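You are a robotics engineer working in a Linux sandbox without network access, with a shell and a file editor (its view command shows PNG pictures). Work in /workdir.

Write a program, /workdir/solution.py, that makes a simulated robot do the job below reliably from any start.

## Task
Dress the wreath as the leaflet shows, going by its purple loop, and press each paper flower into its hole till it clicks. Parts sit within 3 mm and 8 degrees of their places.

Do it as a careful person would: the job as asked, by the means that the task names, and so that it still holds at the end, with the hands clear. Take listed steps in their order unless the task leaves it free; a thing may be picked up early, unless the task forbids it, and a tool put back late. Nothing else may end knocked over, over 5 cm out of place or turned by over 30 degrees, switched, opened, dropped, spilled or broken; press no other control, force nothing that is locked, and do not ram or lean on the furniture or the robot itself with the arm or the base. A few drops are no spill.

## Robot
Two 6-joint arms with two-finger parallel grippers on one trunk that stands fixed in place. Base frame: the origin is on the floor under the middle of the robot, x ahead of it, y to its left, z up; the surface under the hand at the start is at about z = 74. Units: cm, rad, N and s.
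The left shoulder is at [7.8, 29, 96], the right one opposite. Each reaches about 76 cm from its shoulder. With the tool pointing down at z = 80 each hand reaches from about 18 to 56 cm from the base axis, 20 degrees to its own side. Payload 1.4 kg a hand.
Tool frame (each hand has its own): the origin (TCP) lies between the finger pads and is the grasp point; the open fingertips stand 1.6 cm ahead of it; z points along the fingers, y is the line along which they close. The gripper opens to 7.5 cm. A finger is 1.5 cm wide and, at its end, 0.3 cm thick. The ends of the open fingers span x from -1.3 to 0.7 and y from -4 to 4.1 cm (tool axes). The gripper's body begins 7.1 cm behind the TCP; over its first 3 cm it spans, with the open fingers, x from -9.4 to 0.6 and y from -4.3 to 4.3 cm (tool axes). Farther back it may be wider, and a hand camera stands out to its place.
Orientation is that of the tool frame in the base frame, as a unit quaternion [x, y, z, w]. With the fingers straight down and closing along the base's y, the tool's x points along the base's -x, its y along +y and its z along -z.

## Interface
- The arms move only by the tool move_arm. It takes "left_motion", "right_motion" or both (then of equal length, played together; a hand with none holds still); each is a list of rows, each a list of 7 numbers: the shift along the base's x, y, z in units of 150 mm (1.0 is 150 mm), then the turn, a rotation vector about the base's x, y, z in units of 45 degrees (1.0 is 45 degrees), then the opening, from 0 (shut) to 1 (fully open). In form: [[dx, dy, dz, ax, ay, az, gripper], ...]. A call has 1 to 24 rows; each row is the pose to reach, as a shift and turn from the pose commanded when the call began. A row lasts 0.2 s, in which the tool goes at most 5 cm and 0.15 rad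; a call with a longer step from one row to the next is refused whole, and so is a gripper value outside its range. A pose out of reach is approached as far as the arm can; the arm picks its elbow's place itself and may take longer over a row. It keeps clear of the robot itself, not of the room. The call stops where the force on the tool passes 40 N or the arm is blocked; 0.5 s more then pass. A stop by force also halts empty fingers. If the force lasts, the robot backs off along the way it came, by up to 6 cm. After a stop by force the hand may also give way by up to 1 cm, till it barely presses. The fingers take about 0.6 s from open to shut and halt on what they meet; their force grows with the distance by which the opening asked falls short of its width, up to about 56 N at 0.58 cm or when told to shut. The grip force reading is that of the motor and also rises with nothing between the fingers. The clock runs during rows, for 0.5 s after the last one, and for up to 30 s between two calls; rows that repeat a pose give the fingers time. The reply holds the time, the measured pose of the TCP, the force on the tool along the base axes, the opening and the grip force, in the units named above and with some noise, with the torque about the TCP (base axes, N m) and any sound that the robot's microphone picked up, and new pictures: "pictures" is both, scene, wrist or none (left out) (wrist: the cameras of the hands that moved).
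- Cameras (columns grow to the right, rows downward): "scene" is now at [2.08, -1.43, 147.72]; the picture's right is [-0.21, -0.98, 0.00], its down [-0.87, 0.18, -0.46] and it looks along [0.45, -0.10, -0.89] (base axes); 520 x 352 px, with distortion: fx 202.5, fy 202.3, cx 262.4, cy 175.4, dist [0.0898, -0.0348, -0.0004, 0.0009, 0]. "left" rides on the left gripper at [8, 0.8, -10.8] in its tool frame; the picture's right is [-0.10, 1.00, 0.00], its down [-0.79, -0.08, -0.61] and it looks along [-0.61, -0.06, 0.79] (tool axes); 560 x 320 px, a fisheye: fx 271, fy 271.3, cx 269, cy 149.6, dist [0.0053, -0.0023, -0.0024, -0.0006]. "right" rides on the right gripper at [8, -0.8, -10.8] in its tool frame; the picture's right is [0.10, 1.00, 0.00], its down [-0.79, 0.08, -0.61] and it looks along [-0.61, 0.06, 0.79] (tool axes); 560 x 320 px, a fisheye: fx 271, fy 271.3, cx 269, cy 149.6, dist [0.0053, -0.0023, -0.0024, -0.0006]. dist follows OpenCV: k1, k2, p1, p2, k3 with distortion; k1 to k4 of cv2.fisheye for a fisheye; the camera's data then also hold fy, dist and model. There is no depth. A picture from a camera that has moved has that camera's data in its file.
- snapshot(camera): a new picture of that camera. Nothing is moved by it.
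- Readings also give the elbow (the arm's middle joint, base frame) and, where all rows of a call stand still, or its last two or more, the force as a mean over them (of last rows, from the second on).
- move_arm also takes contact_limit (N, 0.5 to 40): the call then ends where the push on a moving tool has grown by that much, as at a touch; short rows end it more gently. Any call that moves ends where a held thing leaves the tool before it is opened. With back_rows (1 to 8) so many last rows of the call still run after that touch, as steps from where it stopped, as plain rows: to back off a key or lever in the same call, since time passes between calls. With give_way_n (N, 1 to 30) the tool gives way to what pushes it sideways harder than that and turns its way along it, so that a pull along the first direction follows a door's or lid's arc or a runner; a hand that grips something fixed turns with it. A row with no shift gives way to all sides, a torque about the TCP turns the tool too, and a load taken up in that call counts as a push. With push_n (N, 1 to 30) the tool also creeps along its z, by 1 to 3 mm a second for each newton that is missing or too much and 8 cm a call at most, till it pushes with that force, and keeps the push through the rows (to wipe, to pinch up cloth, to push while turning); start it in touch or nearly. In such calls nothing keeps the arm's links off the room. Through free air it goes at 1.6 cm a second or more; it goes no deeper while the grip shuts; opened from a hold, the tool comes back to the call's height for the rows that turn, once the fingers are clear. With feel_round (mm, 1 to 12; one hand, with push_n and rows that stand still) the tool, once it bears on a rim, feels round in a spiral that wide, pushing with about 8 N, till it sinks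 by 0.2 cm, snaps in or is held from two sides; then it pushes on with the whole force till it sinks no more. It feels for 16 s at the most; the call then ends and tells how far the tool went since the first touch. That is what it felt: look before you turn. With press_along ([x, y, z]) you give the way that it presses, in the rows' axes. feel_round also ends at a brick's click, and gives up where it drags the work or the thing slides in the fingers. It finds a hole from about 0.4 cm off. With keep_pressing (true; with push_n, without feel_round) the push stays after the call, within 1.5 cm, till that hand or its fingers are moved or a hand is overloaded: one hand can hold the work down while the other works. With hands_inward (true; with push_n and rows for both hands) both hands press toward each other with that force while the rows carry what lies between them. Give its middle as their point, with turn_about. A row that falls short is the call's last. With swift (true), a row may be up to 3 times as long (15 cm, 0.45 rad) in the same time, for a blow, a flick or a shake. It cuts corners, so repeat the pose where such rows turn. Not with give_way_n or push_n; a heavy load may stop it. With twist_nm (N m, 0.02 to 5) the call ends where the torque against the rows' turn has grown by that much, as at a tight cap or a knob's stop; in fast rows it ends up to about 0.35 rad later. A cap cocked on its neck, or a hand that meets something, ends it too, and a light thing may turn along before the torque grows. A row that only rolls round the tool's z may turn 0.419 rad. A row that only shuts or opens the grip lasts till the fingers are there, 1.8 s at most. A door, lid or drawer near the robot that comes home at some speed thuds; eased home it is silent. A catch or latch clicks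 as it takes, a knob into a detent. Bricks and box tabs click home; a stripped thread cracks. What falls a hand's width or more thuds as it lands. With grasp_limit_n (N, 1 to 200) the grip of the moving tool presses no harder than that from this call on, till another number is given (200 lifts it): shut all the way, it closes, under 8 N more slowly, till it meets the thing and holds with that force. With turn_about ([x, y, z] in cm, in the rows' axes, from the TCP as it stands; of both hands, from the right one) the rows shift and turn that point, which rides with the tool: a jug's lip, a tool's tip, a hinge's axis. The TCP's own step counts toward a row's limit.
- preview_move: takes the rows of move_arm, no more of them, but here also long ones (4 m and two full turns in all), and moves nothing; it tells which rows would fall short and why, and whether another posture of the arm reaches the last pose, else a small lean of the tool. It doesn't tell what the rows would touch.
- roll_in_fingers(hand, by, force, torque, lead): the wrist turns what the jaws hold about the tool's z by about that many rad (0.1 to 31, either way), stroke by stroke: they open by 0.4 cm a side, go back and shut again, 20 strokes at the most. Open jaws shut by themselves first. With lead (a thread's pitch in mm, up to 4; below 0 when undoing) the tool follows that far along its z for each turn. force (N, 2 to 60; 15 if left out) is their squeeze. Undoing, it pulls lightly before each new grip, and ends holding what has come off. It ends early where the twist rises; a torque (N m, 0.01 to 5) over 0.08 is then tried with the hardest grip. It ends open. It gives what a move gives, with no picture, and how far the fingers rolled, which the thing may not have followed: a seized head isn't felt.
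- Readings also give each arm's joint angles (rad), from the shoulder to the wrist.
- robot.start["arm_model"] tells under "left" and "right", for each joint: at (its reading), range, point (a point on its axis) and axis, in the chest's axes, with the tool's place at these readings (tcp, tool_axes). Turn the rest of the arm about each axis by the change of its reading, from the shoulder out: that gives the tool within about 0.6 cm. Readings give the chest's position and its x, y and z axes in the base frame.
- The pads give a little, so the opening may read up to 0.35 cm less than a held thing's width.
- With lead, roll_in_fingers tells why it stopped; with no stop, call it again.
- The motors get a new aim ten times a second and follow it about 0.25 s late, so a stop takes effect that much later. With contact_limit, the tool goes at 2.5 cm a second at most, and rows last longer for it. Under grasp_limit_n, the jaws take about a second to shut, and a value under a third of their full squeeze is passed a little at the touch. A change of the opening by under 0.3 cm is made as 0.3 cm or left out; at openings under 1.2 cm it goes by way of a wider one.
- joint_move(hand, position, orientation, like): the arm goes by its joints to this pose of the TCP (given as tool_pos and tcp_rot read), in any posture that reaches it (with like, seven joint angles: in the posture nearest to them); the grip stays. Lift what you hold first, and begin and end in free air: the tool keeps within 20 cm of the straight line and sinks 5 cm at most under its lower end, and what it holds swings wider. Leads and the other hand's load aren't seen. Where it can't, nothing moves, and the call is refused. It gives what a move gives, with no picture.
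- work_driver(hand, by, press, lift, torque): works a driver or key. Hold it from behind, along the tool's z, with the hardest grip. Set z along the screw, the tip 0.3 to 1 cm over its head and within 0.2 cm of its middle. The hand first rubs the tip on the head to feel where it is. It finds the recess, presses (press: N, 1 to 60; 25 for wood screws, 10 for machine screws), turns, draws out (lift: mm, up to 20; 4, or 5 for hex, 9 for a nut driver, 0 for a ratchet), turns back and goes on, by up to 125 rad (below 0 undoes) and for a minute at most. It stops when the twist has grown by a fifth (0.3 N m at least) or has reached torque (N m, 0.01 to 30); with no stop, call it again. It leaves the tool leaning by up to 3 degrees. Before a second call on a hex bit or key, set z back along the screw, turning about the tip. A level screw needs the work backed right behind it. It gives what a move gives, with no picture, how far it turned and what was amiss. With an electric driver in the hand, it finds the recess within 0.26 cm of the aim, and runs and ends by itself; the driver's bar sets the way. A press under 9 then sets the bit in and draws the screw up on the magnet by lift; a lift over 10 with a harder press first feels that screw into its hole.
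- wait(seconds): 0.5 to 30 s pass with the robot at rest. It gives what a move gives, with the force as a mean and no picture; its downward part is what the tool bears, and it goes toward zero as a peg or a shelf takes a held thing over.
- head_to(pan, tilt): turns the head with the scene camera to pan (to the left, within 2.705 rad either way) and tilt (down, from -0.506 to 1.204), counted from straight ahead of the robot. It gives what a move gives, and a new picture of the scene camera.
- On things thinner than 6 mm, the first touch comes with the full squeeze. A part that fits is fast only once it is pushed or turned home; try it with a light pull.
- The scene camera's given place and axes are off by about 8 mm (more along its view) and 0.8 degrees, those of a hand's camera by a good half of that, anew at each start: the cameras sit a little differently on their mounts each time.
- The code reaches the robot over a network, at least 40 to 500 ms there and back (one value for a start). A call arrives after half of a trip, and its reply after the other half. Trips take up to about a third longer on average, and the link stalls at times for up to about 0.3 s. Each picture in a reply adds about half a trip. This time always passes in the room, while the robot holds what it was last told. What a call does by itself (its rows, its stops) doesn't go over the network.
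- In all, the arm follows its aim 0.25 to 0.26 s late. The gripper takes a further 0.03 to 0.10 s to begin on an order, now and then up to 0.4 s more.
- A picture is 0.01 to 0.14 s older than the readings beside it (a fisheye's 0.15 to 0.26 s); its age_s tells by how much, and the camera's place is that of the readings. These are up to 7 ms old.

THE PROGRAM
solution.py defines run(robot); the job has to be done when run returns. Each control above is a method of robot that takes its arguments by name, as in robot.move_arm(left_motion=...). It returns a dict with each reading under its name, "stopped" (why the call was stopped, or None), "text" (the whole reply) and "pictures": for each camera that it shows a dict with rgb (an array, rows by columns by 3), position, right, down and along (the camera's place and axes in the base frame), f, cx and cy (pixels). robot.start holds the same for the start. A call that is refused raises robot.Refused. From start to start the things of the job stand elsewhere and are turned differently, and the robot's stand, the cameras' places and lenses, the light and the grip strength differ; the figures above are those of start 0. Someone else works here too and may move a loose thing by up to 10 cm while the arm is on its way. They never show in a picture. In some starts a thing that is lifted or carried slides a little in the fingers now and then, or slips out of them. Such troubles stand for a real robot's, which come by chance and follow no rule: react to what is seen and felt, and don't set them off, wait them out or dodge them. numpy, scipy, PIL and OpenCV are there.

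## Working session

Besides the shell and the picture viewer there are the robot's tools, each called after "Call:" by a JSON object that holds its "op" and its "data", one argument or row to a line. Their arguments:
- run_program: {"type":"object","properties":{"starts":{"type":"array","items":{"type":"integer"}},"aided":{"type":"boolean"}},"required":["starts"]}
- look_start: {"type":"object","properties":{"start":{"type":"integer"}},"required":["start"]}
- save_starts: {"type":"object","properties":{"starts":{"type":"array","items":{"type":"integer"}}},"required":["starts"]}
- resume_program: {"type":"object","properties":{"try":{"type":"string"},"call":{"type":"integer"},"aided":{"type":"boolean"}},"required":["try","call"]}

Start 0 reads:
clock: 0.0
left_tool_pos: [30.27, 14.0, 102.04]
left_tcp_rot: [0.004, 1.0, -0.006, -0.003]
left_wrist_force: [-0.6, -0.2, -0.3]
left_wrist_torque: [-0.05, 0.03, 0.0]
left_opening: 7.5
left_gripper_force: 0.1
left_joint angles: [0.503, 0.229, 0.0, 1.41, 1.501, 1.557, 0.494]
left_elbow: [12.99, 26.19, 121.7]
right_tool_pos: [26.56, -45.94, 95.56]
right_tcp_rot: [0.005, 1.0, -0.001, -0.007]
right_wrist_force: [1.4, -0.2, -0.2]
right_wrist_torque: [-0.02, 0.03, -0.01]
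right_opening: 7.5
right_gripper_force: 0.1
right_joint angles: [-0.565, 0.106, 0.0, 1.813, 1.234, 1.58, -0.555]
right_elbow: [10.09, -32.58, 122.3]
chest position: [0.0, 0.01, 96.0]
chest axes: [[1.0, 0.0004, 0.0], [-0.0004, 1.0, 0.0], [0.0, 0.0, 1.0]]
head pan, tilt: [-0.209, 1.094]
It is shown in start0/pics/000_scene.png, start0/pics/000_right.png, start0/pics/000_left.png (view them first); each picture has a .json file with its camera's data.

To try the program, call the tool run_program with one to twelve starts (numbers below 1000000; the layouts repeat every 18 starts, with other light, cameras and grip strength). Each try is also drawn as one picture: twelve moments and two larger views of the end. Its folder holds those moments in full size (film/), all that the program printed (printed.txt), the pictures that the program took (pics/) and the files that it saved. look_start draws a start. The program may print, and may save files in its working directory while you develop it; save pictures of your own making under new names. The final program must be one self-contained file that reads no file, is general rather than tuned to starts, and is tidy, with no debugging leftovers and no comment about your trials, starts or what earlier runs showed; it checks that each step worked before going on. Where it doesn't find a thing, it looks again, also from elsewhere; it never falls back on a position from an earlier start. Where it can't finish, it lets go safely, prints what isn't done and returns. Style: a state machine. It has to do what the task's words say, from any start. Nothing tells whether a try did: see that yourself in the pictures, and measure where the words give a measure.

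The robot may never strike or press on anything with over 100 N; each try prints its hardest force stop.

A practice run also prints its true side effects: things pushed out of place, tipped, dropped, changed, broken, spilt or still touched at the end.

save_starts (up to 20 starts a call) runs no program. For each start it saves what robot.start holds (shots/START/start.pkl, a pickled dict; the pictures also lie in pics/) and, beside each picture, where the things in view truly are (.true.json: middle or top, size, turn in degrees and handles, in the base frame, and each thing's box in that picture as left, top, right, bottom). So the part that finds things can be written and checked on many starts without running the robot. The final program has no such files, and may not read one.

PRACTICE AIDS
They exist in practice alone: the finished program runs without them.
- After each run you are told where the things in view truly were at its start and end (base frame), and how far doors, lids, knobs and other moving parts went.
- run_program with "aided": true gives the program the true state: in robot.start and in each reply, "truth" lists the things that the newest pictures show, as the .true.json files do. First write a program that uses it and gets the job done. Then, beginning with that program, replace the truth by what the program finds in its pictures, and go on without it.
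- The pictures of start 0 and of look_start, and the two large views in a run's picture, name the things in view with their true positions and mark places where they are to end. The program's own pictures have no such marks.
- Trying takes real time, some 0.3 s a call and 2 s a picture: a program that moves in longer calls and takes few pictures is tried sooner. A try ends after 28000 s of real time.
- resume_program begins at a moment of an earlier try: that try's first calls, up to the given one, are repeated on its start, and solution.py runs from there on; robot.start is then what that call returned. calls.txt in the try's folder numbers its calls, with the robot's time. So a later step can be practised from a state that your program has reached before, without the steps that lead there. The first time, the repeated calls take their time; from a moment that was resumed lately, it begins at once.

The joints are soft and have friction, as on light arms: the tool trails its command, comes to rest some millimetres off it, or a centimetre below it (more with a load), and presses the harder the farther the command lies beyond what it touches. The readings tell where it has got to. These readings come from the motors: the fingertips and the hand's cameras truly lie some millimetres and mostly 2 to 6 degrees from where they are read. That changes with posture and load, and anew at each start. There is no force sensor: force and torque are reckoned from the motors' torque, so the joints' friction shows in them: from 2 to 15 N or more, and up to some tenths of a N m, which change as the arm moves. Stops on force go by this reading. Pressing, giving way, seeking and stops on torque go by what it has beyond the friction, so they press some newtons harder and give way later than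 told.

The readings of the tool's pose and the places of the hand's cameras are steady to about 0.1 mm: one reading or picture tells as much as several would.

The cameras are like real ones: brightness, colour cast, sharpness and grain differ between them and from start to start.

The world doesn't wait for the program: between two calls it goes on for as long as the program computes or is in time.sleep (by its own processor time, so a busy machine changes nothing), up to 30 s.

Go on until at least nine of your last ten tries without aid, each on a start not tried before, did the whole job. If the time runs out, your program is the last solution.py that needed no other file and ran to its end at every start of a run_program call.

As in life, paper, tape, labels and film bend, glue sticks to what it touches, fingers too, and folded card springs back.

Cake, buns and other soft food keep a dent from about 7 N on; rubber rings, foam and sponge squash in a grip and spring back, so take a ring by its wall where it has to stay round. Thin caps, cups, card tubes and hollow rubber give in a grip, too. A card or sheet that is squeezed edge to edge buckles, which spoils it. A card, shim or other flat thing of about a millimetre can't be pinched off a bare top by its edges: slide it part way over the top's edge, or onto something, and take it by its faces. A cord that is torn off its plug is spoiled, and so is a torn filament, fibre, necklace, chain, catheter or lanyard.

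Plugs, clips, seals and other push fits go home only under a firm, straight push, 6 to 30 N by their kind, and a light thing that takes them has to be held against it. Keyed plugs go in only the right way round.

```bash
cd /workdir; ls -laR . | head -60; cat start0/pics/*.json; nproc; python3 -c "import cv2, scipy, numpy; print(cv2.__version__, scipy.__version__, numpy.__version__)"
```

```text
.:
total 16
drwxr-xr-x  4 agent agent 4096 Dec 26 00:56 .
drwxr-xr-x 22 root  root  4096 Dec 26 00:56 ..
drwxr-xr-x  2 agent agent 4096 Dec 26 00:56 pics
drwxr-xr-x  3 agent agent 4096 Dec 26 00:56 start0

./pics:
total 8
drwxr-xr-x 2 agent agent 4096 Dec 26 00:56 .
drwxr-xr-x 4 agent agent 4096 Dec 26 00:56 ..

./start0:
total 12
drwxr-xr-x 3 agent agent 4096 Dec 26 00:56 .
drwxr-xr-x 4 agent agent 4096 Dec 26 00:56 ..
drwxr-xr-x 2 agent agent 4096 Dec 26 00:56 pics

./start0/pics:
total 844
drwxr-xr-x 2 agent agent   4096 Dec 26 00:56 .
drwxr-xr-x 3 agent agent   4096 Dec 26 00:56 ..
-rw-r--r-- 1 agent agent    276 Jan  1  1970 000_left.json
-rw-r--r-- 1 agent agent 271762 Jan  1  1970 000_left.png
-rw-r--r-- 1 agent agent    273 Jan  1  1970 000_right.json
-rw-r--r-- 1 agent agent 294570 Jan  1  1970 000_right.png
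-rw-r--r-- 1 agent agent    275 Jan  1  1970 000_scene.json
-rw-r--r-- 1 agent agent 272656 Jan  1  1970 000_scene.png
{"position": [22.29, 14.98, 112.79], "right": [0.1044, 0.9945, -0.0118], "down": [0.7894, -0.0758, 0.6091], "along": [0.6049, -0.0728, -0.7929], "f": 271.0, "cx": 269.0, "cy": 149.6, "fy": 271.3, "dist": [0.0053, -0.0023, -0.0024, -0.0006], "model": "fisheye", "age_s": 0.216}{"position": [18.68, -46.55, 106.48], "right": [-0.0891, 0.996, 0.0006], "down": [0.7965, 0.0709, 0.6005], "along": [0.598, 0.0539, -0.7996], "f": 271.0, "cx": 269.0, "cy": 149.6, "fy": 271.3, "dist": [0.0053, -0.0023, -0.0024, -0.0006], "model": "fisheye", "age_s": 0.185}{"position": [2.08, -1.43, 147.72], "right": [-0.2081, -0.9781, 0.0], "down": [-0.8693, 0.1849, -0.4583], "along": [0.4483, -0.0954, -0.8888], "f": 202.5, "cx": 262.4, "cy": 175.4, "fy": 202.3, "dist": [0.0898, -0.0348, -0.0004, 0.0009, 0], "model": "radial", "age_s": 0.094}2
4.12.0 1.16.1 2.3.5
```

View /workdir/start0/pics/000_scene.png

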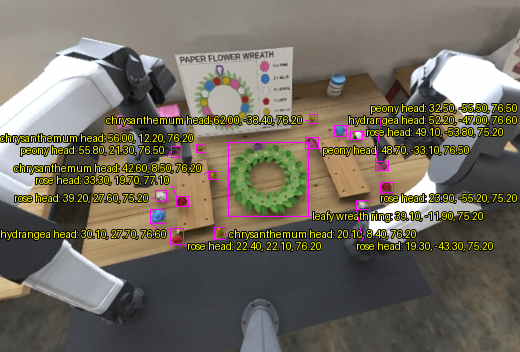

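View /workdir/start0/pics/000_left.png

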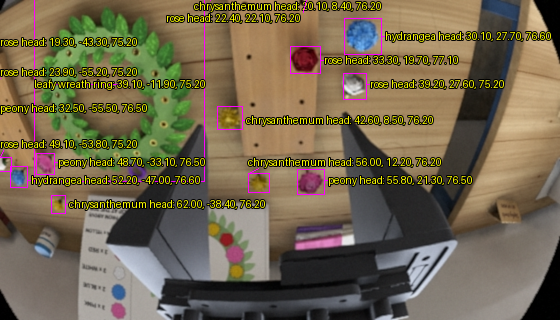

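View /workdir/start0/pics/000_right.png

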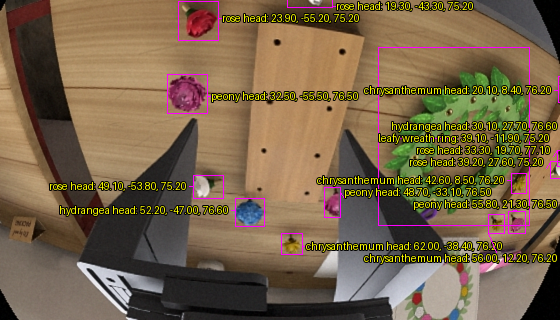

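Call:
{"op": "save_starts", "data": {
  "starts": [0,1,2,3,4,5,6,7,8,9,10,11,12,13,14,15,16,17]
}}

```text
shots/0: start.pkl, pics/000_scene.true.json, pics/000_right.true.json, pics/000_left.true.json
shots/1: start.pkl, pics/000_scene.true.json, pics/000_right.true.json, pics/000_left.true.json
shots/2: start.pkl, pics/000_scene.true.json, pics/000_right.true.json, pics/000_left.true.json
shots/3: start.pkl, pics/000_scene.true.json, pics/000_right.true.json, pics/000_left.true.json
shots/4: start.pkl, pics/000_scene.true.json, pics/000_right.true.json, pics/000_left.true.json
shots/5: start.pkl, pics/000_scene.true.json, pics/000_right.true.json, pics/000_left.true.json
shots/6: start.pkl, pics/000_scene.true.json, pics/000_right.true.json, pics/000_left.true.json
shots/7: start.pkl, pics/000_scene.true.json, pics/000_right.true.json, pics/000_left.true.json
shots/8: start.pkl, pics/000_scene.true.json, pics/000_right.true.json, pics/000_left.true.json
shots/9: start.pkl, pics/000_scene.true.json, pics/000_right.true.json, pics/000_left.true.json
shots/10: start.pkl, pics/000_scene.true.json, pics/000_right.true.json, pics/000_left.true.json
shots/11: start.pkl, pics/000_scene.true.json, pics/000_right.true.json, pics/000_left.true.json
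shots/12: start.pkl, pics/000_scene.true.json, pics/000_right.true.json, pics/000_left.true.json
shots/13: start.pkl, pics/000_scene.true.json, pics/000_right.true.json, pics/000_left.true.json
shots/14: start.pkl, pics/000_scene.true.json, pics/000_right.true.json, pics/000_left.true.json
shots/15: start.pkl, pics/000_scene.true.json, pics/000_right.true.json, pics/000_left.true.json
shots/16: start.pkl, pics/000_scene.true.json, pics/000_right.true.json, pics/000_left.true.json
shots/17: start.pkl, pics/000_scene.true.json, pics/000_right.true.json, pics/000_left.true.json
```

Call:
{"op": "look_start", "data": {
  "start": 1
}}

```text
clock: 0.0
left_tool_pos: [33.05, 25.41, 102.1]
left_tcp_rot: [0.004, 1.0, 0.004, -0.013]
left_wrist_force: [-1.1, 0.6, 0.1]
left_wrist_torque: [0.03, -0.01, -0.03]
left_opening: 7.5
left_gripper_force: 0.1
left_joint angles: [0.147, 0.211, 0.0, 1.433, 1.524, 1.574, 0.141]
left_elbow: [13.51, 28.88, 121.81]
right_tool_pos: [30.11, -39.81, 99.34]
right_tcp_rot: [0.006, 1.0, -0.001, -0.007]
right_wrist_force: [-0.4, -0.5, 0.9]
right_wrist_torque: [0.0, 0.03, -0.01]
right_opening: 7.5
right_gripper_force: 0.1
right_joint angles: [-0.33, 0.126, 0.0, 1.642, 1.388, 1.576, -0.318]
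right_elbow: [10.98, -31.69, 122.2]
chest position: [0.02, 0.01, 96.01]
chest axes: [[1.0, 0.0, 0.0], [0.0, 1.0, 0.0], [0.0, 0.0, 1.0]]
head pan, tilt: [0.045, 1.101]
pictures: runs/002_start1/pics/000_scene.png, runs/002_start1/pics/000_right.png, runs/002_start1/pics/000_left.png
```

```bash
cd /workdir; ls shots/0 shots/0/pics; cat shots/0/pics/000_scene.true.json; echo; python3 -c "
import pickle
d=pickle.load(open('shots/0/start.pkl','rb'))
for k,v in d.items():
    if k=='pictures':
        for c,p in v.items(): print(c,{kk:(vv if kk!='rgb' else vv.shape) for kk,vv in p.items()})
    else: print(k,':',v)
"
```

```text
shots/0:
pics
start.pkl

shots/0/pics:
000_left.json
000_left.png
000_left.true.json
000_right.json
000_right.png
000_right.true.json
000_scene.json
000_scene.png
000_scene.true.json
{"time_s": 0.0, "things": [{"name": "leafy wreath ring", "centre": [39.1, -11.9, 75.2], "size": [31.3, 33.3, 2.4], "yaw": -88.0, "tilt": 0, "foot_top_z": [74.0, 76.4], "box": [228, 142, 308, 216]}, {"name": "peony head", "centre": [55.8, 21.3, 76.5], "size": [4.8, 4.8, 5.0], "yaw": 144.0, "tilt": 0, "foot_top_z": [74.0, 79.0], "box": [171, 146, 181, 157]}, {"name": "rose head", "centre": [49.1, -53.8, 75.2], "size": [3.8, 3.8, 4.7], "yaw": 94.0, "tilt": 63, "foot_top_z": [72.5, 78.0], "box": [350, 131, 362, 139]}, {"name": "chrysanthemum head", "centre": [62.0, -38.4, 76.2], "size": [3.9, 3.9, 4.4], "yaw": 137.0, "tilt": 0, "foot_top_z": [74.0, 78.4], "box": [309, 114, 317, 123]}, {"name": "hydrangea head", "centre": [30.1, 27.7, 76.6], "size": [4.6, 4.6, 5.2], "yaw": -4.0, "tilt": 0, "foot_top_z": [74.0, 79.2], "box": [150, 209, 165, 223]}, {"name": "rose head", "centre": [23.9, -55.2, 75.2], "size": [3.8, 3.8, 4.7], "yaw": -127.0, "tilt": 63, "foot_top_z": [72.5, 78.0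], "box": [380, 182, 393, 192]}, {"name": "rose head", "centre": [39.2, 27.6, 75.2], "size": [3.8, 3.8, 4.7], "yaw": -9.0, "tilt": 63, "foot_top_z": [72.5, 78.0], "box": [155, 190, 166, 201]}, {"name": "peony head", "centre": [48.7, -33.1, 76.5], "size": [4.8, 4.8, 5.0], "yaw": -136.0, "tilt": 0, "foot_top_z": [74.0, 79.0], "box": [305, 137, 318, 148]}, {"name": "chrysanthemum head", "centre": [20.1, 8.4, 76.2], "size": [3.9, 3.9, 4.4], "yaw": -178.0, "tilt": 0, "foot_top_z": [74.0, 78.4], "box": [214, 227, 225, 239]}, {"name": "rose head", "centre": [33.3, 19.7, 77.1], "size": [3.8, 3.8, 4.7], "yaw": -90.0, "tilt": 0, "foot_top_z": [74.8, 79.5], "box": [176, 196, 188, 206]}, {"name": "hydrangea head", "centre": [52.2, -47.0, 76.6], "size": [4.6, 4.6, 5.2], "yaw": 178.0, "tilt": 0, "foot_top_z": [74.0, 79.2], "box": [334, 125, 346, 136]}, {"name": "rose head", "centre": [19.3, -43.3, 75.2], "size": [3.8, 3.8, 4.7], "yaw": -95.0, "tilt": 63, "foot_top_z": [72.5, 78.0], "box": [356, 200, 369, 209]}, {"name": "chrysanthemum head", "centre": [56.0, 12.2, 76.2], "size": [3.9, 3.9, 4.4], "yaw": -117.0, "tilt": 0, "foot_top_z": [74.0, 78.4], "box": [196, 144, 205, 152]}, {"name": "peony head", "centre": [32.5, -55.5, 76.5], "size": [4.8, 4.8, 5.0], "yaw": -72.0, "tilt": 0, "foot_top_z": [74.0, 79.0], "box": [375, 161, 388, 170]}, {"name": "rose head", "centre": [22.4, 22.1, 76.2], "size": [3.8, 3.8, 4.7], "yaw": 170.0, "tilt": 102, "foot_top_z": [73.9, 78.6], "box": [170, 228, 183, 244]}, {"name": "chrysanthemum head", "centre": [42.6, 8.5, 76.2], "size": [3.9, 3.9, 4.4], "yaw": 31.0, "tilt": 0, "foot_top_z": [74.0, 78.4], "box": [208, 171, 217, 179]}]}
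stopped : None
text : clock: 0.0
left_tool_pos: [30.27, 14.0, 102.04]
left_tcp_rot: [0.004, 1.0, -0.006, -0.003]
left_wrist_force: [-0.6, -0.2, -0.3]
left_wrist_torque: [-0.05, 0.03, 0.0]
left_opening: 7.5
left_gripper_force: 0.1
left_joint angles: [0.503, 0.229, 0.0, 1.41, 1.501, 1.557, 0.494]
left_elbow: [12.99, 26.19, 121.7]
right_tool_pos: [26.56, -45.94, 95.56]
right_tcp_rot: [0.005, 1.0, -0.001, -0.007]
right_wrist_force: [1.4, -0.2, -0.2]
right_wrist_torque: [-0.02, 0.03, -0.01]
right_opening: 7.5
right_gripper_force: 0.1
right_joint angles: [-0.565, 0.106, 0.0, 1.813, 1.234, 1.58, -0.555]
right_elbow: [10.09, -32.58, 122.3]
chest position: [0.0, 0.01, 96.0]
chest axes: [[1.0, 0.0004, 0.0], [-0.0004, 1.0, 0.0], [0.0, 0.0, 1.0]]
head pan, tilt: [-0.209, 1.094]
clock : 0.0
left_tool_pos : [30.27, 14.0, 102.04]
left_tcp_rot : [0.004, 1.0, -0.006, -0.003]
left_wrist_force : [-0.6, -0.2, -0.3]
left_wrist_torque : [-0.05, 0.03, 0.0]
left_opening : 7.5
left_gripper_force : 0.1
left_joint angles : [0.503, 0.229, 0.0, 1.41, 1.501, 1.557, 0.494]
left_elbow : [12.99, 26.19, 121.7]
right_tool_pos : [26.56, -45.94, 95.56]
right_tcp_rot : [0.005, 1.0, -0.001, -0.007]
right_wrist_force : [1.4, -0.2, -0.2]
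right_wrist_torque : [-0.02, 0.03, -0.01]
right_opening : 7.5
right_gripper_force : 0.1
right_joint angles : [-0.565, 0.106, 0.0, 1.813, 1.234, 1.58, -0.555]
right_elbow : [10.09, -32.58, 122.3]
chest position : [0.0, 0.01, 96.0]
chest axes : [[1.0, 0.0004, 0.0], [-0.0004, 1.0, 0.0], [0.0, 0.0, 1.0]]
head pan, tilt : [-0.209, 1.094]
scene {'position': array([  2.08,  -1.43, 147.72]), 'right': array([-0.2081, -0.9781,  0.    ]), 'down': array([-0.8693,  0.1849, -0.4583]), 'along': array([ 0.4483, -0.0954, -0.8888]), 'f': 202.5, 'cx': 262.4, 'cy': 175.4, 'fy': 202.3, 'dist': array([ 0.0898, -0.0348, -0.0004,  0.0009,  0.    ]), 'model': 'radial', 'age_s': 0.094, 'rgb': (352, 520, 3)}
right {'position': array([ 18.68, -46.55, 106.48]), 'right': array([-8.91e-02,  9.96e-01,  6.00e-04]), 'down': array([0.7965, 0.0709, 0.6005]), 'along': array([ 0.598 ,  0.0539, -0.7996]), 'f': 271.0, 'cx': 269.0, 'cy': 149.6, 'fy': 271.3, 'dist': array([ 0.0053, -0.0023, -0.0024, -0.0006]), 'model': 'fisheye', 'age_s': 0.185, 'rgb': (320, 560, 3)}
left {'position': array([ 22.29,  14.98, 112.79]), 'right': array([ 0.1044,  0.9945, -0.0118]), 'down': array([ 0.7894, -0.0758,  0.6091]), 'along': array([ 0.6049, -0.0728, -0.7929]), 'f': 271.0, 'cx': 269.0, 'cy': 149.6, 'fy': 271.3, 'dist': array([ 0.0053, -0.0023, -0.0024, -0.0006]), 'model': 'fisheye', 'age_s': 0.216, 'rgb': (320, 560, 3)}
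arm_model : {'left': {'at': [0.50335, 0.22864, 0.0, 1.41005, 1.50133, 1.55753, 0.49463], 'range': [[-2.58309, 3.01942], [-1.53589, 2.05949], [0.0, 0.0], [0.03491, 3.05433], [-1.53589, 1.53589], [0.03491, 3.10669], [-2.05949, 2.05949]], 'point': [[6.0, 30.0, -4.09], [7.75, 29.03, 0.0], [7.75, 29.03, 0.0], [12.99, 26.15, 25.71], [34.76, 14.16, 30.04], [38.23, 12.25, 22.64], [34.76, 14.11, 19.11]], 'axis': [[0.0, 0.0, -1.0], [0.4823, 0.876, 0.0], [0.0, 0.0, 0.0], [0.4823, 0.876, 0.0], [0.4823, 0.876, 0.0], [0.876, -0.4823, 0.0015], [0.0051, 0.0124, 0.9999]], 'slides': [False, False, False, False, False, False, False], 'tcp': [30.29, 13.99, 6.03], 'tool_axes': [[-1.0, 0.0087, 0.005], [0.0087, 0.9999, -0.0124], [-0.0051, -0.0124, -0.9999]]}, 'right': {'at': [-0.56514, 0.10647, 0.0, 1.8127, 1.23377, 1.58005, -0.55501], 'range': [[-2.58309, 3.01942], [-1.53589, 2.05949], [0.0, 0.0], [0.03491, 3.05433], [-1.53589, 1.53589], [0.03491, 3.10669], [-2.05949, 2.05949]], 'point': [[6.0, -30.0, -4.09], [7.69, -31.07, 0.0], [7.69, -31.07, 0.0], [10.06, -32.57, 26.25], [31.24, -46.0, 23.53], [34.5, -48.07, 16.08], [31.11, -45.96, 12.6]], 'axis': [[0.0, 0.0, 1.0], [0.5356, 0.8445, 0.0], [0.0, 0.0, 0.0], [0.5356, 0.8445, 0.0], [0.5356, 0.8445, 0.0], [-0.8444, 0.5355, 0.0114], [-0.0146, -0.0018, -0.9999]], 'slides': [False, False, False, False, False, False, False], 'tcp': [26.52, -45.94, -0.44], 'tool_axes': [[-0.9998, 0.0101, 0.0146], [0.0101, 0.9999, -0.0019], [-0.0146, -0.0018, -0.9999]]}}
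```

View /workdir/runs/002_start1/pics/000_scene.png

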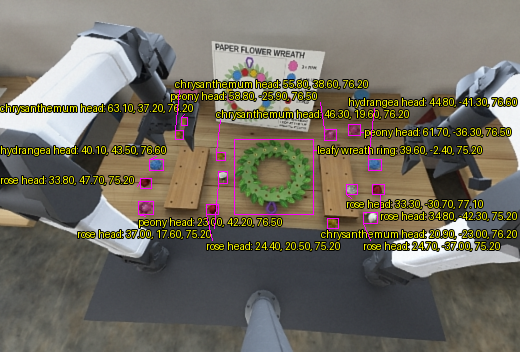

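```bash
cd /workdir; mkdir -p v; python3 -c "
import cv2
for s in [0,1]:
  for c in ['scene','left','right']:
    im=cv2.imread(f'shots/{s}/pics/000_{c}.png')
    cv2.imwrite(f'v/s{s}_{c}.png',cv2.resize(im,None,fx=3,fy=3,interpolation=cv2.INTER_CUBIC))
"
```

```text
(no output)
```

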